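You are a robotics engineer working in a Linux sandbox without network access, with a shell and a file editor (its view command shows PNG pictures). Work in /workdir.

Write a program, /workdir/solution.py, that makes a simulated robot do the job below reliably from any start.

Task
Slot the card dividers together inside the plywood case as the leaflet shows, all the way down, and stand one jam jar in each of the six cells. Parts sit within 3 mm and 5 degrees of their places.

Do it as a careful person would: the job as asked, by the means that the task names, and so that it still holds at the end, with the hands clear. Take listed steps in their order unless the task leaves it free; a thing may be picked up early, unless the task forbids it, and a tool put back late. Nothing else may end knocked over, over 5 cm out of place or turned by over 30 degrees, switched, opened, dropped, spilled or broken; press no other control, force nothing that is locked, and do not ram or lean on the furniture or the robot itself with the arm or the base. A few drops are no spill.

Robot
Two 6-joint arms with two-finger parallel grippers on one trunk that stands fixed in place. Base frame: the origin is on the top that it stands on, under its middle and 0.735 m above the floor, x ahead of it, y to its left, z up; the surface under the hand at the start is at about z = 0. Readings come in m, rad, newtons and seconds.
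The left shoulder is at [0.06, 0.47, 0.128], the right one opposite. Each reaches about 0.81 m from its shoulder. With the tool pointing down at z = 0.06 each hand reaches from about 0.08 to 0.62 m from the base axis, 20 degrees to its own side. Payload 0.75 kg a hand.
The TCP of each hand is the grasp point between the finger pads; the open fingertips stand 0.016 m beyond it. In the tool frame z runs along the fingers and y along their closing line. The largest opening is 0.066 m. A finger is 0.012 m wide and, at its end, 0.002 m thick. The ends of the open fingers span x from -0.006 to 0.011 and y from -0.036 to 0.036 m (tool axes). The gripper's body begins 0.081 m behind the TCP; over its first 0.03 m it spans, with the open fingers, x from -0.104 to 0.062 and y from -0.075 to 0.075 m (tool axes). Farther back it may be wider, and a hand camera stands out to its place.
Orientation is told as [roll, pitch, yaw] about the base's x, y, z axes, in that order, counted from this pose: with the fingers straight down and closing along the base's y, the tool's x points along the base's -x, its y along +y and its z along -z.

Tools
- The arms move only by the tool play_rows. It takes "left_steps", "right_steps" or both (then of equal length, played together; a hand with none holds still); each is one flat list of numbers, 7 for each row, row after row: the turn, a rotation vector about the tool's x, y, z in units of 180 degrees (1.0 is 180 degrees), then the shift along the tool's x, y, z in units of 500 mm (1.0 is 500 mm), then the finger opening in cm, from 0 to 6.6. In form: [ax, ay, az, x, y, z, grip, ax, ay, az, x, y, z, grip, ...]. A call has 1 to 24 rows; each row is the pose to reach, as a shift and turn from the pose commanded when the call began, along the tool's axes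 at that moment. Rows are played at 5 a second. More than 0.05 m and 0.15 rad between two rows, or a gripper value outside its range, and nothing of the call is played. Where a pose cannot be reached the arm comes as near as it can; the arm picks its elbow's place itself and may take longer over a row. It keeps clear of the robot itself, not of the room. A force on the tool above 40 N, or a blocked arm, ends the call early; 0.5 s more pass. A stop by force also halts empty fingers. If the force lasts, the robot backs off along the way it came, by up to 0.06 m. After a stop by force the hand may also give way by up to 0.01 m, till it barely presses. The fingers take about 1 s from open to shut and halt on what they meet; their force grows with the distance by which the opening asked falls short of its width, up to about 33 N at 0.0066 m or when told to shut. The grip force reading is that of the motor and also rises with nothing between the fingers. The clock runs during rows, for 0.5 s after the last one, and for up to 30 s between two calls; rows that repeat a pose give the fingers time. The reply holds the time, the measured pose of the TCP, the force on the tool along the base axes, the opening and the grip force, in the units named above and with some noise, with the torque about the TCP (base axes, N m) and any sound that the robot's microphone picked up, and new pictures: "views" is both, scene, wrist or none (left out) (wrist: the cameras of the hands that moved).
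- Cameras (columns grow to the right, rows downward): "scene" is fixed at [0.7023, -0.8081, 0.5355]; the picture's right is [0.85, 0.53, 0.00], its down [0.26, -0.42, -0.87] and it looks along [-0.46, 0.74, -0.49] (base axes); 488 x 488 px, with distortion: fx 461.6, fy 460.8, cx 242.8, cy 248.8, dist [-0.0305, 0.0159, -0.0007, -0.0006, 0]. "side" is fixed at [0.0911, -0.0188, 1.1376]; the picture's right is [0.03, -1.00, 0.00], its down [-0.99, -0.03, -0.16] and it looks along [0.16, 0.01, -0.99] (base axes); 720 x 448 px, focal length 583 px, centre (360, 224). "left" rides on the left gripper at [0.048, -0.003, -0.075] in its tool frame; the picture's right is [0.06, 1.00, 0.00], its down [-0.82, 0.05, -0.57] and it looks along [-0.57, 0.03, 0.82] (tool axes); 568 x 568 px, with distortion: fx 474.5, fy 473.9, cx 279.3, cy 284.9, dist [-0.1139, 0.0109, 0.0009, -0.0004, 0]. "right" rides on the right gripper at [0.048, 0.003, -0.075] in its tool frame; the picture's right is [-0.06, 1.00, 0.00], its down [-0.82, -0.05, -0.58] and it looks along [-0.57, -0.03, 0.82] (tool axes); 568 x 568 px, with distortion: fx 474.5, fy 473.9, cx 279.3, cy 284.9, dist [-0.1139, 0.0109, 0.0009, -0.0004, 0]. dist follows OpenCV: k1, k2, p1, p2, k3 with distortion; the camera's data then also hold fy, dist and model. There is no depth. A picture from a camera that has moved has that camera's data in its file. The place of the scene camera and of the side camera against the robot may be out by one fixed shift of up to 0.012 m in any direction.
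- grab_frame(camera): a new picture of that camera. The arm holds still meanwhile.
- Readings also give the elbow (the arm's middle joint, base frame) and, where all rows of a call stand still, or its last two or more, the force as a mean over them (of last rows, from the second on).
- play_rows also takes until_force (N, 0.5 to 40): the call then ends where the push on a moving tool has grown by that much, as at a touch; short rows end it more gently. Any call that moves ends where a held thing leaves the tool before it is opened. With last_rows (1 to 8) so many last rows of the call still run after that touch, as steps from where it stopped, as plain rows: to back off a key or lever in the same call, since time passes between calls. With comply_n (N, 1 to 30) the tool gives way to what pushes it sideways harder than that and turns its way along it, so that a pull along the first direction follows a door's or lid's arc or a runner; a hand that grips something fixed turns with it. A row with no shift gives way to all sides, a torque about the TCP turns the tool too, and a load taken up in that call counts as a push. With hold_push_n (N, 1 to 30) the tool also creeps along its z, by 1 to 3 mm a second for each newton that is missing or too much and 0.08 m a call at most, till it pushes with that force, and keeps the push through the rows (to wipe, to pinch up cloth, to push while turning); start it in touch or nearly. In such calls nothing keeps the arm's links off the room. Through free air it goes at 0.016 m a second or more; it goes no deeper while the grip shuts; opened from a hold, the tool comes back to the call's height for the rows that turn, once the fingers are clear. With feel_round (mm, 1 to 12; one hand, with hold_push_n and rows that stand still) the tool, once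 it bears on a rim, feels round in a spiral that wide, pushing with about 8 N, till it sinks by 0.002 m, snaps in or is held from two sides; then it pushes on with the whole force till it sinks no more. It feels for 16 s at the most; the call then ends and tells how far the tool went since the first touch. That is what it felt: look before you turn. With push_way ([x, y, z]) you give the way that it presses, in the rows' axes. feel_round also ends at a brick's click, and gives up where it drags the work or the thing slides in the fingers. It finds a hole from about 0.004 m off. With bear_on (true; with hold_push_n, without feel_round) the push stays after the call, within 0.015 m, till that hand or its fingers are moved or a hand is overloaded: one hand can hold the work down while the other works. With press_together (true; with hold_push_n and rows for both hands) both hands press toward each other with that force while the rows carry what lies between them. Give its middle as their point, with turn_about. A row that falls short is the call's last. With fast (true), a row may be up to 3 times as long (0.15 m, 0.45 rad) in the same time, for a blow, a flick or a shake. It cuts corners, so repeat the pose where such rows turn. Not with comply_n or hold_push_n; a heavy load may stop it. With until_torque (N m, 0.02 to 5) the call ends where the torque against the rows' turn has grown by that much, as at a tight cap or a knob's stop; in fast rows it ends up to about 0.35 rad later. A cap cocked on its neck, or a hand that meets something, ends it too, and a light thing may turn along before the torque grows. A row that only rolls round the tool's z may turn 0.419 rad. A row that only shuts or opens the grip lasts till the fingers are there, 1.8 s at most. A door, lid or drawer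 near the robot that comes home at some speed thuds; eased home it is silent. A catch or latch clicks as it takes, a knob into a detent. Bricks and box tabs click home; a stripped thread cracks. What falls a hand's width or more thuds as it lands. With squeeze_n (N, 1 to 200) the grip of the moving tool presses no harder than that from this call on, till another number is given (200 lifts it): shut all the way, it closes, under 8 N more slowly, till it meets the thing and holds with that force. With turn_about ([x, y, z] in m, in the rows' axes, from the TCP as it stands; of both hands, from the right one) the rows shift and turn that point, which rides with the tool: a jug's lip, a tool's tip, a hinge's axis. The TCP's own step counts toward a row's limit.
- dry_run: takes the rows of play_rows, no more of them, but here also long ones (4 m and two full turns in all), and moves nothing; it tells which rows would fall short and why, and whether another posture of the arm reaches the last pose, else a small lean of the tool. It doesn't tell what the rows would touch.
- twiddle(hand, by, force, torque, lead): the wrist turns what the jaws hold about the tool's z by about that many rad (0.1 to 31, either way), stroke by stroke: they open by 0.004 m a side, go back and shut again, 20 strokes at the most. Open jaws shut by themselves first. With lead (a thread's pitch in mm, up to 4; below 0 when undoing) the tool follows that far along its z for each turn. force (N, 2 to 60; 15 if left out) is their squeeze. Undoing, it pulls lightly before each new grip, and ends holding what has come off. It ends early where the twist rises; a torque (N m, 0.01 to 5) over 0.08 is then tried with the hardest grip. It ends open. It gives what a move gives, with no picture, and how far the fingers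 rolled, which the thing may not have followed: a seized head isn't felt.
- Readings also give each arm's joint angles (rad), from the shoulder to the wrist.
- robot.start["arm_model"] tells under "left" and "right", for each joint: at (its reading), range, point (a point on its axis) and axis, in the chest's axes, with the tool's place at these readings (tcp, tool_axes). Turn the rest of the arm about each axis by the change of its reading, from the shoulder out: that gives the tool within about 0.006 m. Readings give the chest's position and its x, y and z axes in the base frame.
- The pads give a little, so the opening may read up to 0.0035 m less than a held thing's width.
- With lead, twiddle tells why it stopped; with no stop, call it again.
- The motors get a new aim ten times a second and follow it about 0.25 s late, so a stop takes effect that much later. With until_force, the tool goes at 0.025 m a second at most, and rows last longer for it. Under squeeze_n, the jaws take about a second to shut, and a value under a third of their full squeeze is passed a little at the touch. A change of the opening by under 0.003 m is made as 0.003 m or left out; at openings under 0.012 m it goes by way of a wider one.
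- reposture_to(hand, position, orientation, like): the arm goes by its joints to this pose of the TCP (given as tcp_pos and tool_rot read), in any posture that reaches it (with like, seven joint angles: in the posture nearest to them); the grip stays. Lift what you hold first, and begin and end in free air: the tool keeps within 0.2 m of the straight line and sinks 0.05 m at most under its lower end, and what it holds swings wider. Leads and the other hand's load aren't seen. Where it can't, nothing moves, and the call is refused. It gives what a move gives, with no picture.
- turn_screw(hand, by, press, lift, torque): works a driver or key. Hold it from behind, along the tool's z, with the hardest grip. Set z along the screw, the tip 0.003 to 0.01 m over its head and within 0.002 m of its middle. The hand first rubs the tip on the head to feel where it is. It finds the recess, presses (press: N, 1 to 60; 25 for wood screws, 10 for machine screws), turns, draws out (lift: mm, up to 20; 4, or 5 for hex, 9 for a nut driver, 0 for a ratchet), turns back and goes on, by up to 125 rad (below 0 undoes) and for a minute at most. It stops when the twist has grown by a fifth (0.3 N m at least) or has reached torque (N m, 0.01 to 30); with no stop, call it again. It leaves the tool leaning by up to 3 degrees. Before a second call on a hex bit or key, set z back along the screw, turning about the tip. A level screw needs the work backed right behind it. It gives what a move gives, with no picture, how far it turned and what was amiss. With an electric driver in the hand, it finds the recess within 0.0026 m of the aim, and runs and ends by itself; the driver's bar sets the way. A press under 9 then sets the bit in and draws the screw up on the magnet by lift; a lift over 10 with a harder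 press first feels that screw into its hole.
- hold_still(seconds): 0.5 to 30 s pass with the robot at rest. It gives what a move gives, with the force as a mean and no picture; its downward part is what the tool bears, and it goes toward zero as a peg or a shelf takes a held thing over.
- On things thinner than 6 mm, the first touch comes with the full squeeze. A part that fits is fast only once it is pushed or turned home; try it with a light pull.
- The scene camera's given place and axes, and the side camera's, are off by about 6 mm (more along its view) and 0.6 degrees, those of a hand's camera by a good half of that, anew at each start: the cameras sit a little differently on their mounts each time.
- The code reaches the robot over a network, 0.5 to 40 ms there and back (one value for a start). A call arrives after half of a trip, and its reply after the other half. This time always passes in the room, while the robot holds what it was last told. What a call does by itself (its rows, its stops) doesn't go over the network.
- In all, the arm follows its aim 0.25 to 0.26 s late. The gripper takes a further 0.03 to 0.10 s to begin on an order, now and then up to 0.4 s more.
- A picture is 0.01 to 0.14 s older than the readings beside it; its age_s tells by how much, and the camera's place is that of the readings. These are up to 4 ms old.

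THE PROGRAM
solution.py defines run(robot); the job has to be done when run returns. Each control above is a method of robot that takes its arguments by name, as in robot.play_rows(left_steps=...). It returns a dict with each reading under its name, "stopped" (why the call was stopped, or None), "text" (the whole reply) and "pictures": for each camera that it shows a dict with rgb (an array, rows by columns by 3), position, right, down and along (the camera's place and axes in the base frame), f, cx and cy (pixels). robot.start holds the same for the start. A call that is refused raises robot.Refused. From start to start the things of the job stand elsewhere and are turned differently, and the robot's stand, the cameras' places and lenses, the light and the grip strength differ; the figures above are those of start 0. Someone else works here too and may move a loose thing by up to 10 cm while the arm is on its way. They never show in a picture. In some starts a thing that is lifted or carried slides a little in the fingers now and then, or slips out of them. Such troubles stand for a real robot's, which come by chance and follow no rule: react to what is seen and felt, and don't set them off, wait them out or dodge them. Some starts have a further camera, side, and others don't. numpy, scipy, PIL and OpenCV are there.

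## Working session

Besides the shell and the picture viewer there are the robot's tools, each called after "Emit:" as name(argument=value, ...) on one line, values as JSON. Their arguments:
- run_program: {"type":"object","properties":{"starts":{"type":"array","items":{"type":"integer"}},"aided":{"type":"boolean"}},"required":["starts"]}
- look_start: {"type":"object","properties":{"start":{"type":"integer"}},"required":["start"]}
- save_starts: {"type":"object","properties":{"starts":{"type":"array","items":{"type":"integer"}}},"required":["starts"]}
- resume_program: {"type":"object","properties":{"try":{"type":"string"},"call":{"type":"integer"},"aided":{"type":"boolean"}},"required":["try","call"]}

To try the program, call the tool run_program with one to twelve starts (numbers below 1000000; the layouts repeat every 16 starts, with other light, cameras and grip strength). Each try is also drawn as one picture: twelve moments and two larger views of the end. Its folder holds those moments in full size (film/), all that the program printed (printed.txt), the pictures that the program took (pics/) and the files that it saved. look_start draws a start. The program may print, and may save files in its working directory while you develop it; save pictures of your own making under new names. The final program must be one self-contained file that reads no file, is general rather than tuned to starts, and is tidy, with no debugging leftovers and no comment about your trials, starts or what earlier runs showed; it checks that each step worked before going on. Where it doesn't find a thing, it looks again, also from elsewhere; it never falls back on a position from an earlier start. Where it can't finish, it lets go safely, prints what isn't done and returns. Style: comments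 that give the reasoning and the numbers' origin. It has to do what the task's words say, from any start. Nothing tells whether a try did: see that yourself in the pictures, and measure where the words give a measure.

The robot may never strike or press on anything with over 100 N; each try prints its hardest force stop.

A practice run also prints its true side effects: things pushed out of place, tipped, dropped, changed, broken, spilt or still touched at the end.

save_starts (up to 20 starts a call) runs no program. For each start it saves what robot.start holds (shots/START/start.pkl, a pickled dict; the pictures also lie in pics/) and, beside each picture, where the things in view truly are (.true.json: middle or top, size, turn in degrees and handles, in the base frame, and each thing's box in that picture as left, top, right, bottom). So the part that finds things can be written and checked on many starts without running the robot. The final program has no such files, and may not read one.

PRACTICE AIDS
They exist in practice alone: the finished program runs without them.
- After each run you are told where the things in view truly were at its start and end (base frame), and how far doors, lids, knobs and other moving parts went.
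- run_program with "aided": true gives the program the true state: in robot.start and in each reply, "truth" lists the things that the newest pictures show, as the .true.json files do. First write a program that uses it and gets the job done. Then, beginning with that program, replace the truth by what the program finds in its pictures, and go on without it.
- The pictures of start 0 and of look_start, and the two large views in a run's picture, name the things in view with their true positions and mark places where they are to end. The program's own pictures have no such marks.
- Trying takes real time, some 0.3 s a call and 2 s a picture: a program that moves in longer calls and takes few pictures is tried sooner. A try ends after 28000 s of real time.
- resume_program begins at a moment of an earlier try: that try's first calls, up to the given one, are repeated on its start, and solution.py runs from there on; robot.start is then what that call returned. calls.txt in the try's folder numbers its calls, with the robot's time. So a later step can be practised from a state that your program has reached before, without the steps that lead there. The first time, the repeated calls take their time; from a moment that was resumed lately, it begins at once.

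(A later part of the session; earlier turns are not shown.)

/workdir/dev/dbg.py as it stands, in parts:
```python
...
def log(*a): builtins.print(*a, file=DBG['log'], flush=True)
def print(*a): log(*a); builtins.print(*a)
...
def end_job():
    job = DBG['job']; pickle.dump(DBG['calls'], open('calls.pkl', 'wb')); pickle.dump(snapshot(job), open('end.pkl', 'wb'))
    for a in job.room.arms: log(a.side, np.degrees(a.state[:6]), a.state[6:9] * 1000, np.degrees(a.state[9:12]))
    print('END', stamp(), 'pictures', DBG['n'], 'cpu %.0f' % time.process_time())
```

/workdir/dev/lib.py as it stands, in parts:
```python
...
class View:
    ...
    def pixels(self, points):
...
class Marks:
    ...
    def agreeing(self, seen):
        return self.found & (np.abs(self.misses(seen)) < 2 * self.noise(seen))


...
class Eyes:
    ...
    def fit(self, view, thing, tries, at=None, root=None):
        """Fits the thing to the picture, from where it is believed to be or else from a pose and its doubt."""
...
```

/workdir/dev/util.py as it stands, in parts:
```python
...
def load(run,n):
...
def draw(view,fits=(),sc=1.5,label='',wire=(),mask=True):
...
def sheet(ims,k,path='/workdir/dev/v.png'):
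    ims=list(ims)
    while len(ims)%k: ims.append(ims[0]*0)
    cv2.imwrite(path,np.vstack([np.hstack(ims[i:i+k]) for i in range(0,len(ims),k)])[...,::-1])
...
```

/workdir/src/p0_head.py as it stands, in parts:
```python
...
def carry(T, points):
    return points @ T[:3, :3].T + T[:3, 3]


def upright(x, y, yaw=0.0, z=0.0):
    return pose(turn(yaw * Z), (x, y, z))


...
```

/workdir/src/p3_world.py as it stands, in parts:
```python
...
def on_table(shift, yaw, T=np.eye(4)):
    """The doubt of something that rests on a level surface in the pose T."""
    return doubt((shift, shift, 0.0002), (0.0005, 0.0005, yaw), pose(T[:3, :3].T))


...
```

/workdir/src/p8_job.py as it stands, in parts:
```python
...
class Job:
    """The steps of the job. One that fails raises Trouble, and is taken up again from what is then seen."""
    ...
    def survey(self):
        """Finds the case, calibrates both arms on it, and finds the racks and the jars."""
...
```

```bash
cd /workdir; cat dev/dbg.py dev/util.py dev/sv.py; cat runs/015_start105/printed.txt
```

```text
# ======== development hooks
import pickle, time, traceback, os, builtins
np.set_printoptions(linewidth=200, suppress=True, precision=1)
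DBG = dict(n=0, job=None, truth=None, calls=[], save=True, t0=time.time(), ncall=0, last={}, seat=None, log=open('log.txt', 'w'))
def log(*a): builtins.print(*a, file=DBG['log'], flush=True)
def print(*a): log(*a); builtins.print(*a)
def mm(v): return '[' + ' '.join('%.1f' % x for x in np.ravel(v) * 1000) + ']'
def snapshot(job):
    r = job.room; who = lambda h: None if h is None else h.side if isinstance(h, Arm) else r.things.index(h)
    return dict(cov=r.belief.covariance.astype(np.float64), blocks=[(who(o), b.start, b.stop) for o, b in r.belief.blocks.items()],
                arms={a.side: dict(state=a.state.copy(), joints=a.joints.copy(), read=a.read.copy(), width=a.width, seat=a.seat, load=who(a.load), grip=a.grip) for a in r.arms},
                things=[(who(t.holder), None if t.local is None else t.local.copy()) for t in r.things], seats={who(t): t.seat for t in r.things[3:]}, marks=[t.landmark for t in r.things], wedge=[(s.skin, T) for s, T in r.keep_out[1:]])
class Spy:
    def __init__(s, robot): s.r = robot; s.start = robot.start; s.Refused = robot.Refused
    def __getattr__(s, name):
        def call(**kw):
            d = getattr(s.r, name)(**kw); DBG['ncall'] += 1
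            if d.get('truth') and d.get('pictures'): DBG['truth'] = d['truth']
            if 'time_s' in d: DBG['time'] = d['time_s']
            if 'left_force' in d: DBG['last'] = d
            odd = [l for l in d.get('text', '').split('\n') if name != 'grab_frame' and not l.startswith(('time_s', 'left_', 'right_', 'chest', 'left joints', 'right joints'))]
            if odd: log('  ![%d %s]' % (DBG['ncall'], name), ' | '.join(odd)[:300])
            DBG['calls'].append((name, kw, {k: v for k, v in d.items() if k not in ('pictures', 'truth', 'text')}))
            return d
        return call
def hook(cls, name):
    def deco(f):
        old = getattr(cls, name); setattr(cls, name, lambda self, *a, **k: f(lambda *b, **c: old(self, *b, **c), self, *a, **k))
    return deco
def idx(t): return '%s#%d' % (t.name.split()[0], DBG['job'].room.things.index(t))
@hook(Eyes, 'view')
def _(old, self, arm, picture):
    v = old(arm, picture)
    if DBG['job'] is not None:
        DBG['n'] += 1; v.n = DBG['n']
        for a in self.room.arms:
            if a.load and DBG['truth']:
                T = a.load.pose(); c = carry(T, a.load.shape.high * (0, 0, .5))
                ts = [t for t in DBG['truth'] if a.load.name in t['name'] and 'stand' not in t['name']]
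                t = min(ts, key=lambda t: norm(t['centre'] - c), default=None)
                if t and norm(t['centre'] - c) < .06: log('  v%d truth-belief in tool' % v.n, mm((t['centre'] - c) @ a.pose()[:3, :3]), {k: x for k, x in t.items() if k not in ('name', 'centre', 'box', 'boxes')})
        if DBG['save']:
            pic = {k: x for k, x in picture.items() if k != 'rgb'}
            pickle.dump(dict(side=arm.side, pic=pic, png=cv2.imencode('.png', picture['rgb'])[1], snap=snapshot(DBG['job']), truth=DBG['truth'], call=DBG['ncall']), open('v%03d.pkl' % v.n, 'wb'))
    return v
@hook(Eyes, 'fit')
def _(old, self, view, thing, *a):
    f = old(view, thing, *a); DBG.setdefault('fits', []).append(f)
    if f and thing.known(): f.note = 's %.0f %s' % (self.belief.surprise(view.arm, thing, f), mm(unstep(inv(self.belief.relative(view.arm, thing)[0]) @ f.seen)))
    return f
def best():
    f = max((f for f in DBG['fits'] if f), key=lambda f: f.quality, default=None)
    return '-' if f is None else 'n %d q %.2f %s' % (len(f.marks), f.quality, getattr(f, 'note', ''))
@hook(Eyes, 'track')
def _(old, self, view, thing, *a):
    DBG['fits'] = []; ok = old(view, thing, *a); log('  v%d %s track %s: %s' % (view.n, view.arm.side[0], idx(thing), ok), best()); return ok
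@hook(Eyes, 'hunt')
def _(old, self, view, thing, *a):
    DBG['fits'] = []; ok = old(view, thing, *a)
    if DBG['fits']: log('  v%d %s hunt %s: %s' % (view.n, view.arm.side[0], idx(thing), ok), best(), '(%d)' % len(DBG['fits']), mm(thing.pose()[:3, 3]) if ok else '')
    return ok
@hook(Arm, 'line')
def _(old, self, goal, *a, **k):
    old(goal, *a, **k)
    if DBG.get('press'): log('    p', mm(self.pose()[2, 3] + TIP * self.pose()[2, 2]), 'behind %.1f' % ((self.pose() - goal)[2, 3] * 1000), 'F', DBG['last'][self.side + '_force'])
    if DBG['seat'] is not None and self.load:
        o = self.load.offsets(DBG['job'].case.pose() @ DBG['seat']); d = DBG['last']
        log('    c%d' % DBG['ncall'], mm(o[0]), mm(o[1]), 'behind %.1f' % ((self.pose() - goal)[2, 3] * 1000), 'F', d[self.side + '_force'])
def stamp(): return '@%d t%.0f r%.0f' % (DBG['ncall'], DBG.get('time', 0), time.time() - DBG['t0'])
def g2s(g): return '%+.0f/%+.2f/%.0f' % ((g[:3, 3] + TIP * g[:3, 2])[0] * 1000, -np.arcsin(np.clip(g[2, 0], -1, 1)), (g[:3, 3] + TIP * g[:3, 2])[2] * 1000)
@hook(Job, 'close_on')
def _(old, self, arm, part, grip):
    log('CLOSE', arm.side, idx(part), g2s(grip), stamp()); old(arm, part, grip); log('  took', mm(unstep(part.local @ grip)), arm.width)
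@hook(Job, 'insert')
def _(old, self, arm, seat, turned, rise):
    log('INSERT', arm.side, idx(arm.load), mm(seat[:2, 3]), 'rise', mm(rise), stamp()); DBG['seat'] = seat @ turned
    try: return old(arm, seat, turned, rise)
    finally: DBG['seat'] = None
@hook(Job, 'wiggle')
def _(old, self, arm, at, *a):
    height = arm.height(at); old(arm, at, *a); h = arm.height(at); DBG['wig'] = DBG.get('wig', 0) + 1; log('  WIGGLE', mm(height), '->', mm(h)); return h
@hook(Job, 'see_load')
def _(old, self, arm, base, *a):
    old(arm, base, *a); log('  sigma', mm(np.sqrt(np.diag(self.belief.spread(arm.load.sway(base))))))
@hook(Job, 'inspect')
def _(old, self, arm, part):
    n = DBG['n']; o = old(arm, part); off = part.offsets(self.case.pose() @ part.seat); w = DBG.pop('wig', 0)
    (print if o > .85 or w else log)('SEEN', idx(part), mm(part.seat[:2, 3]), 'w%d' % w, 'views %d' % (DBG['n'] - n), '%.2f' % o, mm(off[0, :2] if part.round else off), stamp()); return o
@hook(Job, 'press')
def _(old, self, card):
    print('PRESS', idx(card), stamp()); DBG['press'] = True
    try: old(card)
    finally: DBG['press'] = False
@hook(Job, 'glance')
def _(old, self, arm):
    part = arm.load; before = part.local
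    try: old(arm)
    finally: log('  glance', mm(part.offsets(arm.pose() @ before)))
@hook(Job, 'set_down')
def _(old, self, arm, spot):
    print('SET', arm.side, idx(arm.load), 'lying' if lies(spot) else '', mm(spot[:2, 3]), g2s(inv(arm.load.local)), stamp()); old(arm, spot)
@hook(Job, '__init__')
def _(old, self, robot):
    old(Spy(robot)); DBG['job'] = self; pickle.dump({k: v for k, v in robot.start.items() if k != 'truth'}, open('start.pkl', 'wb'))
def start_job(robot): return Job(robot)
def end_job():
    job = DBG['job']; pickle.dump(DBG['calls'], open('calls.pkl', 'wb')); pickle.dump(snapshot(job), open('end.pkl', 'wb'))
    for a in job.room.arms: log(a.side, np.degrees(a.state[:6]), a.state[6:9] * 1000, np.degrees(a.state[9:12]))
    print('END', stamp(), 'pictures', DBG['n'], 'cpu %.0f' % time.process_time())
import sys,pickle,time,glob,json; sys.path.insert(0,'/workdir/dev')
from lib import *
np.set_printoptions(linewidth=200,suppress=True,precision=2)
class Fake:
    def __init__(s,start): s.start=start
def rundir(r):
    return sorted(glob.glob(f'/workdir/runs/{r}*'))[0]
_jobs={}
def load(run,n):
    d=rundir(run)
    if d not in _jobs: _jobs[d]=Job(Fake(pickle.load(open(d+'/start.pkl','rb'))))
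    job=_jobs[d]; r=job.room; v=pickle.load(open(d+'/v%03d.pkl'%n,'rb')); s=v['snap']
    who=lambda h: None if h is None else getattr(r,h) if isinstance(h,str) else r.things[h]
    r.belief.covariance=s['cov'].copy(); r.belief.blocks={who(o):slice(a,b) for o,a,b in s['blocks']}
    for a in r.arms:
        for k,x in s['arms'][a.side].items(): setattr(a,k,who(x) if k=='load' else x)
    for t,(h,l) in zip(r.things,s['things']): t.holder,t.local=who(h),l
    for t,m in zip(r.things,s.get('marks',[t.holder in job.racks for t in r.things])): t.landmark=m
    r.keep_out[1:]=[(Shape().hull(p,spacing=1).finish(),T) for p,T in s.get('wedge',[])]
    view=job.eyes.view(who(v['side']),dict(v['pic'],rgb=cv2.imdecode(v['png'],1))); view.truth=v['truth']; view.n=n
    return job,view
def draw(view,fits=(),sc=1.5,label='',wire=(),mask=True):
    im=view.rgb.copy()
    if mask: im[~view.free]=im[~view.free]//4*3+np.array([0,0,40],np.uint8)
    im=cv2.resize(im,None,fx=sc,fy=sc,interpolation=cv2.INTER_CUBIC)
    P=lambda u: tuple(np.rint(((u+.5)*sc-.5)*8).astype(int).tolist())
    for f in fits:
        if f is None: continue
        seen,m=f.seen,f.marks
        for u,o,g in zip(view.pixels(carry(seen,m.points)),m.found,m.agreeing(seen)):
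            cv2.circle(im,P(u),int(6*min(sc,2.2)),(0,255,0) if g else (255,255,0) if o else (255,0,0),-1,cv2.LINE_AA,3)
    back=inv(view.arm.camera())
    for shape,T in wire:
        p=carry(back@T,shape.skin); p=p[p[:,2]>.02]
        for u in view.pixels(p): cv2.circle(im,P(u),int(5*sc),(0,255,255),-1,cv2.LINE_AA,3)
    im=np.ascontiguousarray(np.rot90(im,2)); cv2.putText(im,label,(5,20),0,0.6,(255,0,255),2); return im
def sheet(ims,k,path='/workdir/dev/v.png'):
    ims=list(ims)
    while len(ims)%k: ims.append(ims[0]*0)
    cv2.imwrite(path,np.vstack([np.hstack(ims[i:i+k]) for i in range(0,len(ims),k)])[...,::-1])
def restore(run,s=None):
    d=rundir(run); job=Job(Fake(pickle.load(open(d+'/start.pkl','rb')))); r=job.room; s=s or pickle.load(open(d+'/end.pkl','rb'))
    who=lambda h: None if h is None else getattr(r,h) if isinstance(h,str) else r.things[h]
    r.belief.covariance=s['cov'].copy(); r.belief.blocks={who(o):slice(a,b) for o,a,b in s['blocks']}
    for a in r.arms:
        for k,x in s['arms'][a.side].items(): setattr(a,k,who(x) if k=='load' else x)
    for t,(h,l) in zip(r.things,s['things']): t.holder,t.local=who(h),l
    for k,v in s['seats'].items(): who(k).seat=v
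    for t,m in zip(r.things,s.get('marks',[])): t.landmark=m
    r.keep_out[1:]=[(Shape().hull(p,spacing=1).finish(),T) for p,T in s.get('wedge',[])]
    return job
from util import *
# usage: sv.py run n[:thing,thing] ... ; env SC, K, W (wire)
import os
ims=[]
for a in sys.argv[2:]:
    n,*names=a.split(':'); job,v=load(sys.argv[1],int(n)); r=job.room
    ts=[]
    for nm in (names[0].split(',') if names else []):
        if nm=='held': ts+=[x.load for x in r.arms if x.load]
        elif nm.isdigit(): ts.append(r.things[int(nm)])
        elif nm=='all': ts+=[t for t in r.things if t.known()]
    fs=[job.eyes.fit(v,t,3) for t in ts]
    wire=(v.arm.other.parts()+v.arm.parts()[:2]) if os.environ.get('W') else ()
    ims.append(draw(v,fs,float(os.environ.get('SC',1.2)),'%s%s '%(v.arm.side[0],n)+' '.join('%.2f'%f.quality for f in fs if f),wire,not os.environ.get('W')))
sheet(ims,min(len(ims),int(os.environ.get('K',3))))
Trying again: a narrow rack is nowhere to be seen.
Trying again: a narrow rack is nowhere to be seen.
Trying again: a narrow rack is nowhere to be seen.
Trying again: a narrow rack is nowhere to be seen.
Trying again: a narrow rack is nowhere to be seen.
Giving up: a narrow rack is nowhere to be seen.
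Not seen in place: long divider, long divider, long divider, cross divider, cross divider, cross divider, cross divider, jar, jar, jar, jar, jar, jar.
```

```bash
cd /workdir; cat src/p0_head.py; sed -n 120,226p src/p1_shapes.py
```

```text
"""Slot the card dividers together in the plywood case and stand a jam jar in each cell.

The leaflet's order: three long dividers, slots up, into the guides on the case's end walls;
four cross dividers, slots down, across them; then the six jars.

The lead-ins leave about 4 mm for error, while the arms' readings are off by degrees. So the
program fits edge models of the things to the hand cameras' pictures, and one Kalman filter
estimates the things' places together with each arm's joint offsets and camera seat.

Each part is taken, looked at in the hand, lowered in short strides, let go and then measured
against its seat; what sits badly is pressed down or put in again. A part that no one hand can
both take and put in is passed on: a divider from hand to hand, a jar by way of the table.
Lengths are in m and angles in rad throughout.
"""
import copy
import functools
import itertools

import cv2
import numpy as np
from numpy.linalg import norm
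from scipy.linalg import block_diag
from scipy.spatial import ConvexHull
from scipy.spatial.transform import Rotation


class Trouble(Exception):
    """A step did not work out."""


# ---------------------------------------------------------------- poses (4 x 4 matrices)

X, Y, Z = np.eye(3)
FINGERS_DOWN = np.diag([-1.0, 1.0, -1.0])    # the tool's axes at roll = pitch = yaw = 0


def pose(R=np.eye(3), p=(0, 0, 0)):
    T = np.eye(4)
    T[:3, :3], T[:3, 3] = R, p
    return T


def inv(T):
    return pose(T[:3, :3].T, -T[:3, :3].T @ T[:3, 3])


def turn(vector):
    return cv2.Rodrigues(np.asarray(vector, float))[0]


def carry(T, points):
    return points @ T[:3, :3].T + T[:3, 3]


def upright(x, y, yaw=0.0, z=0.0):
    return pose(turn(yaw * Z), (x, y, z))


def raised(T, dz):
    return pose(p=dz * Z) @ T


def heading(T):
    return np.arctan2(T[1, 0], T[0, 0])


def step(v):
    """The pose for a six-vector of shift and turn."""
    return pose(turn(v[3:]), v[:3])


def unstep(T):
    return np.r_[T[:3, 3], Rotation.from_matrix(T[:3, :3]).as_rotvec()]


def adjoint(T):
    """Takes a small shift and turn from the axes of T to those that T is given in."""
    R = T[:3, :3]
    return np.block([[R, np.cross(T[:3, 3], R.T).T], [np.zeros((3, 3)), R]])


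def tool_axes(yaw, lean=0.0, roll=0.0):
    """The robot's roll, pitch, yaw. A positive lean points the fingers away from the camera."""
    return turn(yaw * Z) @ turn(-lean * Y) @ turn(roll * X) @ FINGERS_DOWN


            square, mid = (rays[:, :2] ** 2).sum(1), -rays[:, :2] @ eye[:2]
            root = mid ** 2 - square * (eye[:2] @ eye[:2] - (radius - 5e-5) ** 2)
            half = np.sqrt(np.maximum(root, 0))
            ends = np.sort((np.array([low, high]) - eye[2]) / rays[:, 2:], axis=1)
            t = np.maximum((mid - half) / square, ends[:, 0])
            keep(np.where((root > 0) & (t > 0) & (t < np.minimum((mid + half) / square, ends[:, 1])), t, np.inf),
                 np.broadcast_to(Z, rays.shape), paint)    # glass and metal mirror the room: no side is in shade
        return reach, normal, colour


def case_shape():
    """Floor, four walls, and three guides on each end wall."""
    shape, x, y = Shape(), CASE_X - PLY, CASE_Y - PLY
    shape.box((-x, x), (-y, y), (0, PLY), WOOD)
    rib = (0.008, 0.0019, PLY), (0.008, 0.0019, 0.079), (0.003, 0.007, GUIDE_TOP)    # depth, half the gap, height
    for s in (-1, 1):
        shape.box((-CASE_X, CASE_X), (s * y, s * CASE_Y), (0, RIM), WOOD)
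        shape.box((s * x, s * CASE_X), (-y, y), (0, RIM), WOOD)
        for at in (-PITCH, 0, PITCH):    # a guide: two ribs that taper at the top, and the wall in their shade
            for side in (-1, 1):
                shape.loft([oblong((s * x, s * (x - deep)), (at + side * half, at + side * 0.008), z)
                            for deep, half, z in rib], GUIDE)
            shape.box((s * (x - 1e-4), s * x), (at - 0.002, at + 0.002), (PLY, 0.079), RACK, False)
    return shape.finish()


def card_shape(half, slots, colour, slots_up):
    """Slots are 4 mm wide and go half way; each tooth's corners are cut by 3 x 6 mm."""
    shape, top, root = Shape(), CARD_H, 0.0325
    lefts = [-half] + list((np.arange(slots) - (slots - 1) / 2) * PITCH + 0.002)
    teeth = [[(a, root), (a, top - 0.006), (a + 0.003, top), (-b - 0.003, top), (-b, top - 0.006), (-b, root)]
             for a, b in zip(lefts, lefts[::-1])]
    spine = [(0.003 - half, 0), (half - 0.003, 0), (half, 0.003), (half, root), (-half, root), (-half, 0.003)]
    for outline in teeth + [spine]:
        faces = [[(x, y, z if slots_up else top - z) for x, z in outline] for y in (-CARD_T / 2, CARD_T / 2)]
        shape.loft(faces, colour)
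    return shape.finish()


def rack_shape(half, cards):
    """A plate with ribs, which leave a 4 mm groove for each divider."""
    shape, ys = Shape(), (np.arange(cards) - (cards - 1) / 2) * RACK_PITCH
    end = ys[-1] + 0.022
    shape.box((-half, half), (-end, end), (0, RACK_FLOOR), RACK)
    for a, b in zip([-end, *(ys + 0.002)], [*(ys - 0.002), end]):
        shape.box((-half, half), (a, b), (RACK_FLOOR, RACK_TOP), RACK)
    return shape.finish()


def jar_shape(fallen):
    """The glass takes on the colours round it, so the lid's outline alone is trusted. Which way
    a fallen jar lies shows in the outline of the jam, 2 mm inside the glass and below the label."""
    shape, neck = Shape(), JAR_H - LID_H
    if fallen:
        shape.drum(0.025, 0.003, 0.012, JAM, True).drum(0.025, 0.012, 0.066, JAM)
    else:
        shape.drum(JAR_R, 0, 0.066, JAM)
    return shape.drum(LID_R - 0.002, 0.066, neck, JAM).drum(LID_R, neck, JAR_H, GOLD, True).finish()


JAR, FALLEN_JAR = jar_shape(False), jar_shape(True)
LYING = pose(turn(np.pi / 2 * Y), (-JAR_H / 2, 0, JAR_R))    # a jar on its side, from the spot under its middle


def lies(T):
    return T[2, 2] < 0.5


def block(xs, ys, zs):
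    return np.array(list(itertools.product(xs, ys, zs)), float)


def finger_shape(side):
    """In the tool's axes, when shut: a wedge that is 2 mm thick at its tip."""
    shape = Shape()
    root = np.r_[block((-0.029, 0.029), (0.003, 0.027), (-0.047,)), block((-0.022, 0.022), (0.006, 0.027), (-0.075,))]
    sections = [block((-0.006, 0.009), (0, 0.002), (TIP,)), block((-0.01, 0.012), (0, 0.007), (0,)),
                block((-0.023, 0.02), (0, 0.025), (-0.034,)), root]
    for pair in zip(sections, sections[1:]):
        shape.hull(np.concatenate(pair) * (1, side, 1), spacing=0.006)
    return shape.finish()


def solid(*blocks):
    shape = Shape()
    for spans in blocks:
        shape.hull(block(*spans), spacing=0.025)
    return shape.finish()


# The robot's own bulk, from the gripper's stated outline and from pictures, rounded outward.
FINGERS = finger_shape(-1), finger_shape(1)
PALM = solid(((-0.038, 0.028), (-0.075, 0.075), (-0.073, -0.11)),     # the fingers' rail
             ((-0.112, -0.038), (-0.025, 0.025), (-0.085, -0.14)),    # the housing in front
             ((0.028, 0.062), (-0.016, 0.016), (-0.07, -0.11)),       # the camera
             ((-0.04, 0.04), (-0.04, 0.04), (-0.11, -0.23)))          # the wrist
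UPPER_ARM = solid(((-0.03, 0.09), (-0.055, 0.055), (0, 0.33)))
FOREARM = solid(((-0.035, 0.035), (-0.05, 0.05), (0, 0.32)))
TOP = Shape().drum(2.0, -0.1, 0).finish()
MAST = Shape().drum(0.055, 0, 0.06).drum(0.045, 0.06, 0.13).drum(0.03, 0.13, 1.0).finish()
PEDESTAL = Shape().drum(0.11, 0, 0.025).drum(0.07, 0.025, 0.16).finish()


def hand(tool, opening):
    return [(finger, tool @ pose(p=side * opening / 2 * Y)) for finger, side in zip(FINGERS, (-1, 1))] + [(PALM, tool)]
```

```bash
cd /workdir; sed -n 64,86p src/p0_head.py; sed -n 1,40p src/p1_shapes.py; cat runs/015_start105/calls.txt | head -130 | tail -60; cat runs/015_start105/pics/030_right.json; cat dev/e3.py
```

```text
    return np.arctan2(T[1, 0], T[0, 0])


def step(v):
    """The pose for a six-vector of shift and turn."""
    return pose(turn(v[3:]), v[:3])


def unstep(T):
    return np.r_[T[:3, 3], Rotation.from_matrix(T[:3, :3]).as_rotvec()]


def adjoint(T):
    """Takes a small shift and turn from the axes of T to those that T is given in."""
    R = T[:3, :3]
    return np.block([[R, np.cross(T[:3, 3], R.T).T], [np.zeros((3, 3)), R]])


def tool_axes(yaw, lean=0.0, roll=0.0):
    """The robot's roll, pitch, yaw. A positive lean points the fingers away from the camera."""
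    return turn(yaw * Z) @ turn(-lean * Y) @ turn(roll * X) @ FINGERS_DOWN


# ---------------------------------------------------------------- what the things look like

# Sizes as measured in close-up pictures. Each thing's origin is the middle of its underside.
CASE_X, CASE_Y, RIM = 0.124, 0.093, 0.099    # half length, half width, height
PLY = 0.009                                  # walls and floor
PITCH = 0.062                                # of guides, slots and cells
GUIDE_TOP = 0.086
CARD_H, CARD_T = 0.066, 0.003
RACK_PITCH, RACK_FLOOR, RACK_TOP = 0.036, 0.008, 0.024
JAR_R, LID_R, JAR_H, LID_H = 0.027, 0.0251, 0.088, 0.014
TIP, OPEN = 0.016, 0.066                     # fingertips beyond the TCP; the widest opening

# Colours of lit top faces. Only their ratios count, so a camera's colour cast drops out.
TABLE, WOOD, GUIDE, RACK = (90, 105, 128), (215, 168, 112), (125, 80, 48), (90, 58, 42)
BROWN, WHITE, GOLD, JAM = (170, 122, 80), (210, 200, 185), (190, 145, 40), (70, 30, 50)
BLACK = (45, 45, 45)


def oblong(xs, ys, z):
    return [(xs[0], ys[0], z), (xs[1], ys[0], z), (xs[1], ys[1], z), (xs[0], ys[1], z)]


class Shape:
    """A rigid thing made of convex pieces and upright drums, each of one colour."""

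    def __init__(self):
        self.pieces, self.drums, self.edges, self.skin = [], [], [], []

    def hull(self, points, colour=BLACK, spacing=0.01):
        """Also keeps points along its edges and across its faces, to check clearances with."""
        hull = ConvexHull(points)
        planes = hull.equations[np.unique(hull.equations.round(6) + 0.0, axis=0, return_index=True)[1]]
        self.pieces.append((planes, colour))
        self.skin.append(np.mean(points, 0))
        for i, j in {pair for face in hull.simplices for pair in itertools.combinations(sorted(face), 2)}:
            self.skin += list(np.linspace(points[i], points[j], int(norm(points[i] - points[j]) / spacing) + 2))
        return self

    def loft(self, sections, colour, edged=True):
        """A convex piece through some outlines with the same number of corners."""
71 143.3 s play_rows
72 145.9 s play_rows
73 147.0 s hold_still
74 147.0 s grab_frame
75 152.9 s play_rows
76 157.2 s play_rows
77 158.4 s hold_still
78 158.4 s grab_frame
79 162.7 s play_rows
80 165.2 s play_rows
81 166.4 s hold_still
82 166.4 s grab_frame
83 170.1 s play_rows
84 172.0 s play_rows
85 173.1 s hold_still
86 173.2 s grab_frame
87 179.7 s play_rows
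88 181.4 s play_rows
89 182.6 s hold_still
90 182.6 s grab_frame
91 187.7 s play_rows
92 188.9 s hold_still
93 188.9 s grab_frame
94 193.9 s play_rows
95 195.0 s hold_still
96 195.1 s grab_frame
97 199.8 s play_rows
98 200.9 s hold_still
99 200.9 s grab_frame
100 206.3 s play_rows
101 207.4 s hold_still
102 207.4 s grab_frame
103 214.2 s play_rows
104 215.3 s hold_still
105 215.3 s grab_frame
106 219.9 s play_rows
107 221.1 s hold_still
108 221.1 s grab_frame
109 225.9 s play_rows
110 227.0 s hold_still
111 227.0 s grab_frame
112 231.8 s play_rows
113 232.9 s hold_still
114 233.0 s grab_frame
115 238.5 s play_rows
116 239.6 s hold_still
117 239.7 s grab_frame
118 246.0 s play_rows
119 247.9 s play_rows
120 249.1 s hold_still
121 249.1 s grab_frame
122 255.7 s play_rows
123 258.4 s play_rows
124 259.5 s hold_still
125 259.6 s grab_frame
126 264.0 s play_rows
127 265.3 s play_rows
128 266.4 s hold_still
129 266.5 s grab_frame
130 271.1 s play_rows
{"position": [0.335, 0.0013, 0.341], "right": [0.9455, 0.1036, -0.3088], "down": [0.1676, -0.9676, 0.1884], "along": [-0.2792, -0.23, -0.9322], "f": 474.5, "cx": 279.3, "cy": 284.9, "fy": 473.9, "dist": [-0.1139, 0.0109, 0.0009, -0.0004, 0], "model": "radial", "age_s": 0.045}real_run = run
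def run(robot):
    try:
        real_run(robot)
    except Exception:
        log(traceback.format_exc()); print(traceback.format_exc()[-300:])
    end_job()
```

View /workdir/runs/015_start105/pics/000_side.png

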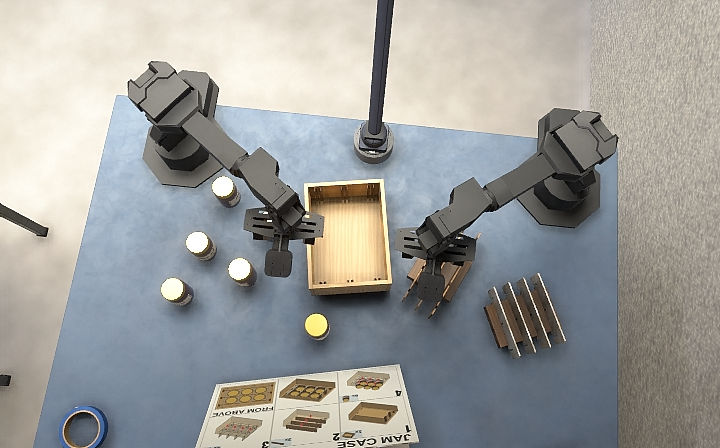

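```bash
cd /workdir; cat > dev/t40.py <<'EOF'
from util import *
import os
d='/workdir/runs/015_start105/pics/'
fs=sorted(glob.glob(d+'*_left.json')+glob.glob(d+'*_right.json'),key=lambda f:int(os.path.basename(f).split('_')[0]))
ims=[]
for f in fs:
    n=int(os.path.basename(f).split('_')[0])
    if n>330: break
    j=json.load(open(f)); R=np.array([j['right'],j['down'],j['along']]); p=R@(np.array([.304,.19,.04])-j['position'])
    u=p[:2]/p[2]*j['f']+[j['cx'],j['cy']]
    if p[2]>0 and (u>60).all() and (u<510).all():
        print(os.path.basename(f),u.round(),p[2].round(2))
        if n>100:
            im=cv2.imread(f[:-4]+'png')[...,::-1].copy(); im=np.ascontiguousarray(np.rot90(im,2)); cv2.putText(im,str(n),(5,20),0,0.6,(255,0,255),2); ims.append(im)
sheet(ims[:6],3)
EOF
cd dev; python3 t40.py
```

```text
025_right.json [338. 353.] 0.61
049_right.json [112. 276.] 0.43
114_right.json [376. 326.] 0.6
117_left.json [232. 249.] 0.43
131_left.json [459. 220.] 0.47
159_left.json [469. 188.] 0.38
164_right.json [249. 287.] 0.64
167_left.json [200. 217.] 0.47
174_right.json [387. 404.] 0.79
180_left.json [351. 336.] 0.56
184_right.json [421. 313.] 0.74
188_left.json [418.  75.] 0.35
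204_left.json [448. 434.] 0.49
216_left.json [263. 239.] 0.51
219_left.json [116. 323.] 0.59
270_right.json [310. 366.] 0.62
301_right.json [347. 309.] 0.5
```

View /workdir/dev/v.png

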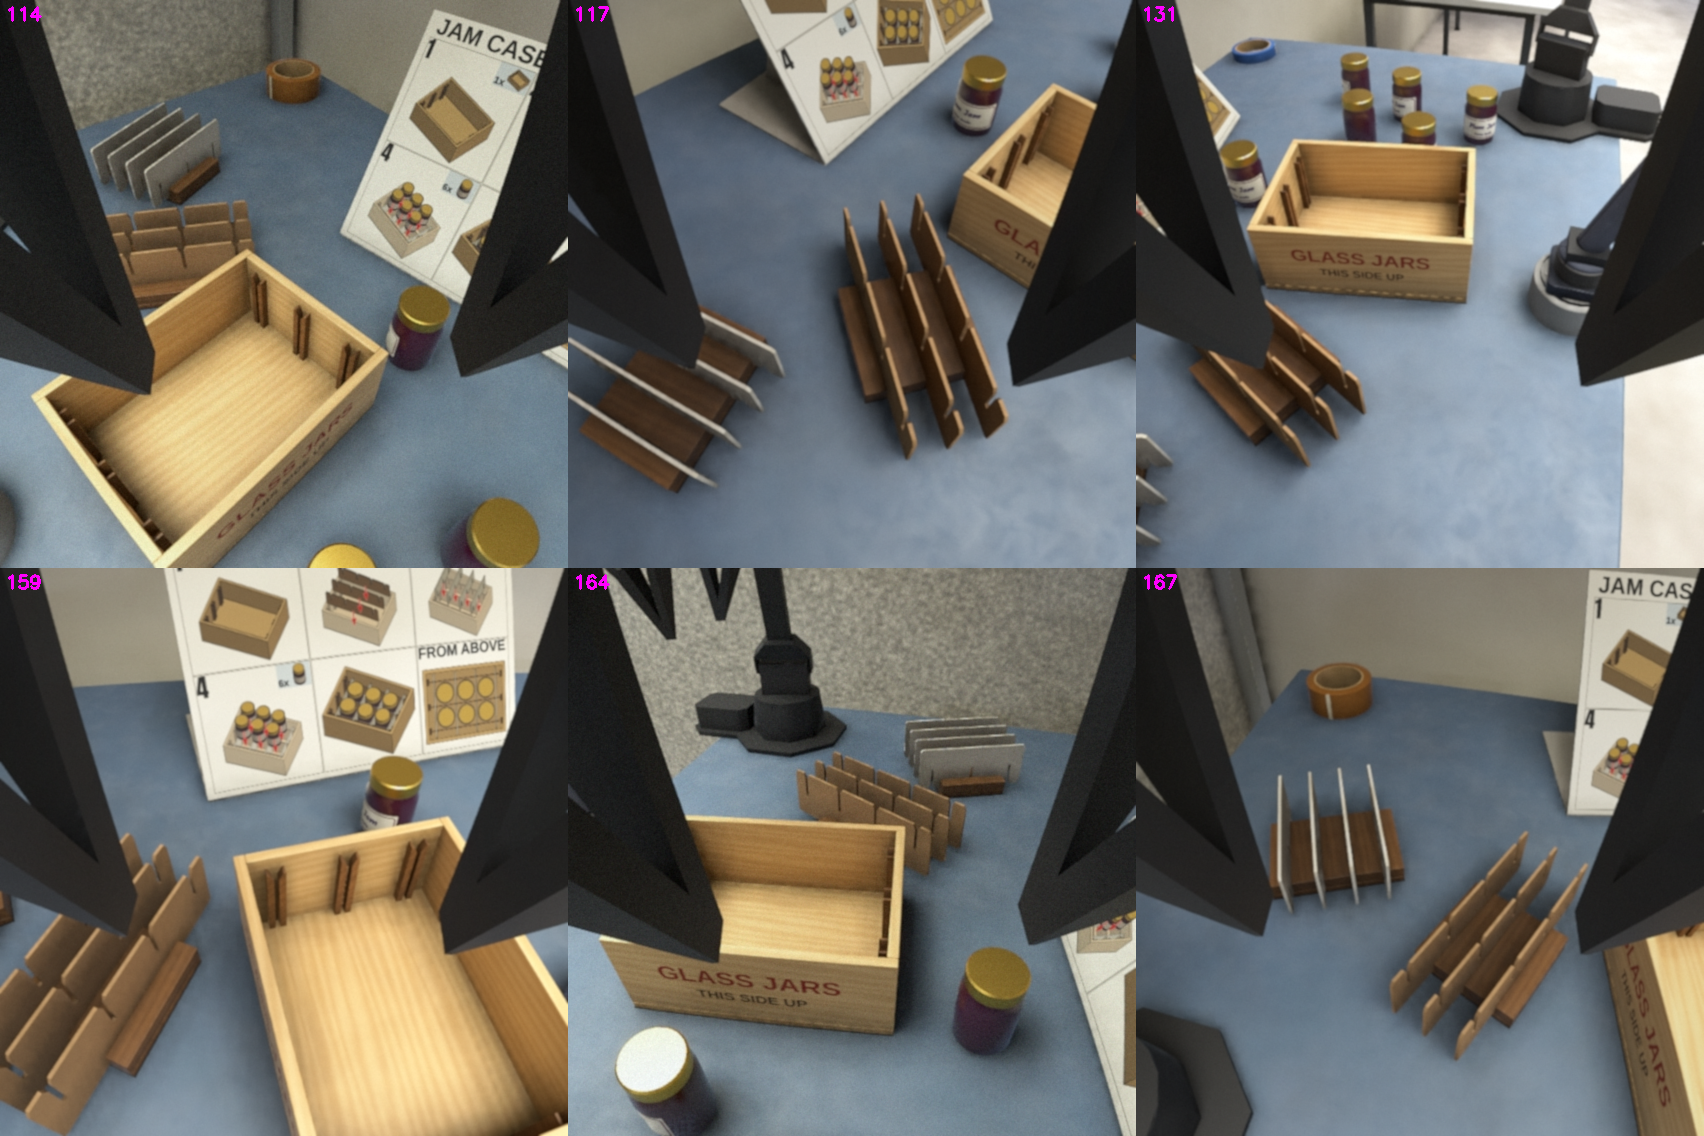

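```bash
cd /workdir; sed -n 380,452p src/p8_job.py; cat dev/build.py; cat > dev/e8.py <<'EOF'
def run(robot):
    try:
        Job(robot).survey()
    except Exception:
        log(traceback.format_exc()); print(traceback.format_exc()[-100:])
    end_job()
EOF
python3 dev/build.py dev/dbg.py dev/e8.py
```

```text
        if arm is None:
            there = [part for part in parts if part.seat is seat]
            if there and self.settle(there[0]):
                return True
            for part in parts:
                if not part.known():
                    self.find([part], [part.last])
            choice = there or [part for part in parts if part.seat is None]
            part, arm, grip = self.planner.choose(choice, self.case.pose() @ seat)
            self.take(arm, part, grip)
        part, spot = arm.load, self.case.pose() @ seat
        cost, turned, rise = self.planner.access(arm, part, spot, inv(part.local), True)
        if cost < np.inf:
            self.insert(arm, seat, turned, rise)
        elif part.round:
            self.set_down(arm, self.planner.stopover(arm, spot))
        else:
            self.hand_over(arm, spot)
        return False

    def withdraw(self):
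        """Leaves whatever a hand still holds on the table, and takes both hands away."""
        for arm in self.room.arms:
            if arm.load:
                self.set_down(arm, self.planner.stopover(arm, None))
        for arm in self.room.arms:
            arm.grip = OPEN
            self.room.park(arm)
        return True

    def persist(self, action, seat=None, troubled=False):
        """Repeats an action till it is done, but gives up when the same trouble keeps coming."""
        troubles = []
        for _ in range(30):
            try:
                if troubled:
                    self.recover(seat)
                troubled = False
                if action():
                    return
            except Trouble as trouble:
                troubles.append(str(trouble))
                if troubles.count(str(trouble)) == 6:
                    raise
                print(f"Trying again: {trouble}.")
                troubled = True
        raise Trouble("a part would not go into its place")

    def work(self):
        """The leaflet's three steps. The inner dividers go first, while the fingers have most room."""
        self.persist(self.survey)
        stages = ((self.longs, [upright(0, y * PITCH, 0, PLY) for y in (0, -1, 1)]),
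                  (self.crosses, [upright(x * PITCH, 0, np.pi / 2, PLY) for x in (-0.5, 0.5, -1.5, 1.5)]),
                  (self.jars, [upright(x * PITCH, y * PITCH, 0, PLY) for x in (-1, 0, 1) for y in (-0.5, 0.5)]))
        for parts, seats in stages:
            if parts is self.jars:    # the far cells first, while no jar is in the leaning hand's way
                middle = np.mean([jar.pose()[:3, 3] for jar in parts], 0)
                near = min(self.room.arms, key=lambda arm: norm(arm.shoulder - middle)).shoulder
                seats.sort(key=lambda seat: -norm((self.case.pose() @ seat)[:3, 3] - near))
            for seat in seats + seats:    # the second round checks that none was disturbed by the next
                self.persist(functools.partial(self.advance, seat, parts), seat)


def run(robot):
    """Does the job, and in any case ends with empty hands that are clear of it."""
    job = Job(robot)
    for action in job.work, functools.partial(job.persist, job.withdraw, troubled=True):
        try:
            action()
        except (Trouble, np.linalg.LinAlgError) as trouble:
            print(f"Giving up: {trouble}.")
    left = [part.name for part in job.parts if not part.done]
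    print(f"Not seen in place: {', '.join(left)}." if left else "All dividers and jars were seen in their places.")
import sys,glob
parts=sorted(glob.glob('/workdir/src/p*.py'))
s=''.join(open(p).read() for p in parts)
open('/workdir/dev/lib.py','w').write(s)
extra=''.join(open(p).read() for p in sys.argv[1:])
open('/workdir/solution.py','w').write((s+extra).rstrip()+'\n')
```

Emit:
run_program(starts=[105], aided=true)

```text
start 105: the program ran to its end; ended at 254 s after 127 calls; force stops 0; side effects: none; picture: runs/016_start105/film.png
truly, at the start (base frame, m): plywood jar case middle [0.258, -0.036, 0.05], turned 10.0 degrees; long divider middle [0.319, 0.222, 0.041], turned -26.0 degrees; long divider middle [0.304, 0.19, 0.041], turned -26.0 degrees; long divider middle [0.288, 0.157, 0.041], turned -26.0 degrees; cross divider middle [0.374, 0.44, 0.041], turned 24.0 degrees; cross divider middle [0.388, 0.407, 0.041], turned 24.0 degrees; cross divider middle [0.402, 0.374, 0.041], turned 24.0 degrees; cross divider middle [0.417, 0.341, 0.041], turned 24.0 degrees; plum jam jar middle [0.251, -0.221, 0.044], turned -71.0 degrees; plum jam jar middle [0.428, -0.41, 0.044], turned 80.0 degrees; plum jam jar middle [0.367, -0.268, 0.044], turned 27.0 degrees; plum jam jar middle [0.177, -0.339, 0.044], turned -152.0 degrees; plum jam jar middle [0.472, -0.08, 0.044], turned 177.0 degrees; plum jam jar middle [0.316, -0.374, 0.044], turned 134.0 degrees; narrow divider stand middle [0.304, 0.19, 0.012], turned -116.0 degrees; wide divider stand middle [0.395, 0.391, 0.012], turned -66.0 degrees
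truly, at the end (base frame, m): plywood jar case middle [0.258, -0.036, 0.05], turned 10.0 degrees; long divider middle [0.319, 0.222, 0.041], turned -26.0 degrees; long divider middle [0.304, 0.19, 0.041], turned -26.0 degrees; long divider middle [0.288, 0.157, 0.041], turned -26.0 degrees; cross divider middle [0.374, 0.44, 0.041], turned 24.0 degrees; cross divider middle [0.388, 0.407, 0.041], turned 24.0 degrees; cross divider middle [0.402, 0.374, 0.041], turned 24.0 degrees; cross divider middle [0.417, 0.341, 0.041], turned 24.0 degrees; plum jam jar middle [0.251, -0.221, 0.044], turned -71.0 degrees; plum jam jar middle [0.428, -0.41, 0.044], turned 80.0 degrees; plum jam jar middle [0.367, -0.268, 0.044], turned 27.0 degrees; plum jam jar middle [0.177, -0.339, 0.044], turned -152.0 degrees; plum jam jar middle [0.472, -0.08, 0.044], turned 177.0 degrees; plum jam jar middle [0.316, -0.374, 0.044], turned 134.0 degrees; narrow divider stand middle [0.304, 0.19, 0.012], turned -116.0 degrees
END @127 t254 r207 pictures 35 cpu 37
```

```bash
cd /workdir; cp /tmp/solution_015.py solution.py; cat runs/016_start105/log.txt | cut -c1-150
```

```text
  v1 l hunt case#0: True n 318 q 0.77  (8) [265.5 -30.7 0.0]
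  v2 l hunt case#0: True n 405 q 0.74 s 0 [-1.0 2.6 -0.2 3.9 1.7 -2.2] (8) [265.7 -30.8 0.0]
  v3 l track case#0: True n 556 q 0.68 s 1 [-5.6 -5.5 2.3 -6.8 2.4 -0.4]
  v4 l track case#0: True n 512 q 0.83 s 2 [-2.5 0.2 0.7 -2.8 8.6 -6.0]
  v5 r hunt case#0: True n 411 q 0.80 s 18 [-46.1 3.8 -4.8 40.5 70.7 -6.5] (8) [254.6 -35.5 -0.2]
  v6 r track case#0: True n 367 q 0.72 s 4 [-1.0 3.1 4.7 9.4 18.3 4.0]
  v7 r track case#0: True n 492 q 0.67 s 8 [2.9 0.4 -3.4 5.9 7.4 1.0]
  v8 r track case#0: True n 489 q 0.71 s 0 [-0.1 -1.6 -0.1 4.8 -5.5 -0.5]
  v9 r track case#0: True n 537 q 0.74 s 3 [1.3 2.6 0.1 1.0 14.8 5.3]
  v10 r track case#0: True n 503 q 0.76 s 1 [-0.3 1.6 0.8 12.6 2.7 3.5]
  v11 r track case#0: True n 519 q 0.68 s 0 [-0.4 0.0 -0.5 0.9 0.5 -0.3]
  v12 r track case#0: True n 410 q 0.82 s 0 [-0.0 0.3 -0.4 -0.1 1.5 1.1]
  v13 r track case#0: True n 403 q 0.81 s 1 [0.3 -0.3 -0.3 -2.8 1.7 -0.2]
  v14 r track case#0: True n 425 q 0.75 s 1 [-0.2 -0.5 -0.1 -0.7 3.7 1.2]
  v15 l track case#0: True n 488 q 0.82 s 2 [3.8 7.9 0.9 1.3 0.2 0.4]
  v16 l track case#0: True n 508 q 0.72 s 1 [-1.8 1.5 -0.6 -3.5 -0.1 0.3]
  v17 l track case#0: True n 461 q 0.83 s 3 [-1.3 -1.0 0.7 -7.4 1.9 -1.2]
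  v18 l track case#0: True n 447 q 0.72 s 2 [1.5 0.8 -1.3 6.3 -0.4 0.1]
  v19 l track case#0: True n 496 q 0.84 s 4 [-0.8 -0.6 -0.3 -4.7 -3.2 0.2]
  v20 l track case#0: True n 607 q 0.79 s 2 [0.0 0.5 -0.2 0.1 1.1 -3.2]
  v21 l track case#0: True n 363 q 0.70 s 1 [0.1 0.3 0.6 -0.7 1.7 -2.2]
  v22 l hunt narrow#1: False n 432 q 0.63  (8) 
  v22 l hunt wide#2: False n 557 q 0.47  (8) 
  v22 l hunt jar#10: False n 39 q 0.19  (8) 
  v23 r hunt narrow#1: False n 231 q 0.56  (8) 
  v23 r hunt wide#2: False n 133 q 0.64  (8) 
  v23 r hunt jar#10: True n 18 q 0.86  (8) [470.3 -83.0 -0.0]
  v23 r hunt jar#11: False n 25 q 0.07  (8) 
  v24 l hunt narrow#1: False n 586 q 0.63  (8) 
  v24 l hunt wide#2: True n 433 q 0.69  (8) [394.6 391.1 0.1]
  v24 l hunt jar#11: False n 38 q 0.29  (8) 
  v25 l hunt narrow#1: False n 385 q 0.19  (3) 
  v25 l hunt jar#11: False n 39 q 0.29  (8) 
  v26 r hunt narrow#1: False n 367 q 0.25  (8) 
  v26 r hunt jar#11: True n 38 q 0.88  (8) [366.1 -272.7 -0.0]
  v26 r hunt jar#12: True n 38 q 0.88  (8) [427.2 -413.3 -0.0]
  v26 r hunt jar#13: True n 29 q 0.81  (8) [252.1 -225.4 -0.0]
  v26 r hunt jar#14: True n 39 q 0.79  (8) [316.7 -377.6 -0.0]
  v26 r hunt jar#15: False - (8) 
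  v27 r hunt narrow#1: False n 140 q 0.34  (5) 
  v27 r hunt jar#15: True n 27 q 0.90  (8) [180.0 -342.8 -0.0]
  v28 l hunt narrow#1: False n 390 q 0.35  (8) 
  v29 r hunt narrow#1: False n 296 q 0.21  (8) 
  v30 l hunt narrow#1: False n 461 q 0.36  (8) 
  v31 r hunt narrow#1: False n 339 q 0.13  (8) 
  v32 l hunt narrow#1: False n 426 q 0.22  (8) 
  v33 r hunt narrow#1: False n 456 q 0.14  (8) 
  v34 l hunt narrow#1: False n 301 q 0.21  (8) 
  v35 l hunt narrow#1: True n 294 q 0.89  (8) [301.7 189.2 -0.2]
left [-1.   0.7 -0.8  2.5  0.5  1.4] [-2.3 -2.2  1.6] [-0.3 -0.1 -0. ]
right [ 2.6  0.6 -0.2 -6.1 -1.3  0. ] [ 5.1  4.  -2.8] [ 0.1 -0.2 -0.2]
END @127 t254 r207 pictures 35 cpu 37
```

```bash
cd /workdir/dev; cat > t41.py <<'EOF'
from util import *
ims=[]
for n in (22,23,24,35):
    job,v=load('016_start105',n)
    t=job.racks[0]
    f=job.eyes.fit(v,t,3,upright(.303,.1895,np.radians(-26)),on_table(.004,.03,np.eye(4)))
    m=f.marks; a=m.agreeing(f.seen)
    print(n,f.quality,m.found.mean(),a[m.either].mean(),m.either.mean())
    im=draw(v,[f],3.0,str(n),mask=False); u=v.pixels(carry(f.seen,m.points)); c=(567-(u.min(0)+u.max(0))/2)*3
    im=cv2.copyMakeBorder(im,400,400,400,400,0); x,y=c.astype(int); ims.append(im[y:y+800,x:x+800])
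sheet(ims,2)
EOF
python3 t41.py; grep -h "hunt \(narrow\|wide\)" ../runs/01[0-4]*/log.txt | awk '{print $4,$5,$9}' | sort | awk '{k=$1" "$2; q[k]=q[k]" "$3} END{for(k in q) print k, q[k]}'
```

```text
22 0.6344827586206897 0.9097222222222222 0.23943661971830985 0.3287037037037037
23 0.9166666666666666 0.9869281045751634 0.8888888888888888 0.23529411764705882
24 0.6338983050847458 0.8534923339011925 0.3744292237442922 0.3730834752981261
35 0.8855218855218855 0.9489795918367347 0.75 0.1360544217687075
wide#2: False  0.16 0.16 0.16 0.16 0.17 0.18 0.18 0.18 0.19 0.19 0.19 0.19 0.20 0.20 0.20 0.20 0.21 0.21 0.21 0.21 0.21 0.21 0.22 0.22 0.22 0.22 0.23 0.23 0.24 0.24 0.24 0.25 0.25 0.26 0.26 0.26 0.27 0.27 0.27 0.27 0.28 0.28 0.28 0.29 0.29 0.29 0.30 0.30 0.30 0.31 0.31 0.31 0.31 0.32 0.32 0.32 0.32 0.34 0.34 0.35 0.35 0.38 0.39 0.44 0.45 0.46 0.46 0.47 0.48 0.49 0.50 0.51 0.51 0.53 0.54 0.56
wide#2: True  0.68 0.68 0.69 0.69 0.70 0.72 0.73 0.73 0.74 0.75 0.75 0.75 0.75 0.75 0.75 0.76 0.76 0.76 0.76 0.76 0.77 0.77 0.77 0.77 0.77 0.77 0.77 0.77 0.78 0.79 0.81 0.81
narrow#1: False  0.10 0.17 0.18 0.19 0.19 0.20 0.20 0.20 0.20 0.21 0.21 0.21 0.22 0.23 0.23 0.23 0.24 0.24 0.25 0.25 0.26 0.27 0.27 0.28 0.29 0.29 0.29 0.30 0.31 0.33 0.33 0.33 0.33 0.34 0.35 0.40 0.40 0.45 0.46 0.50 0.51 0.54 0.58 0.59 0.60 0.62 0.62 0.65 0.67 0.68 0.68 0.68
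narrow#1: True  0.68 0.68 0.68 0.69 0.70 0.70 0.70 0.70 0.70 0.70 0.70 0.71 0.71 0.72 0.73 0.74 0.75 0.75 0.75 0.76 0.76 0.77 0.77 0.78 0.78 0.82 0.82 0.82 0.83 0.83 0.92 0.93
```

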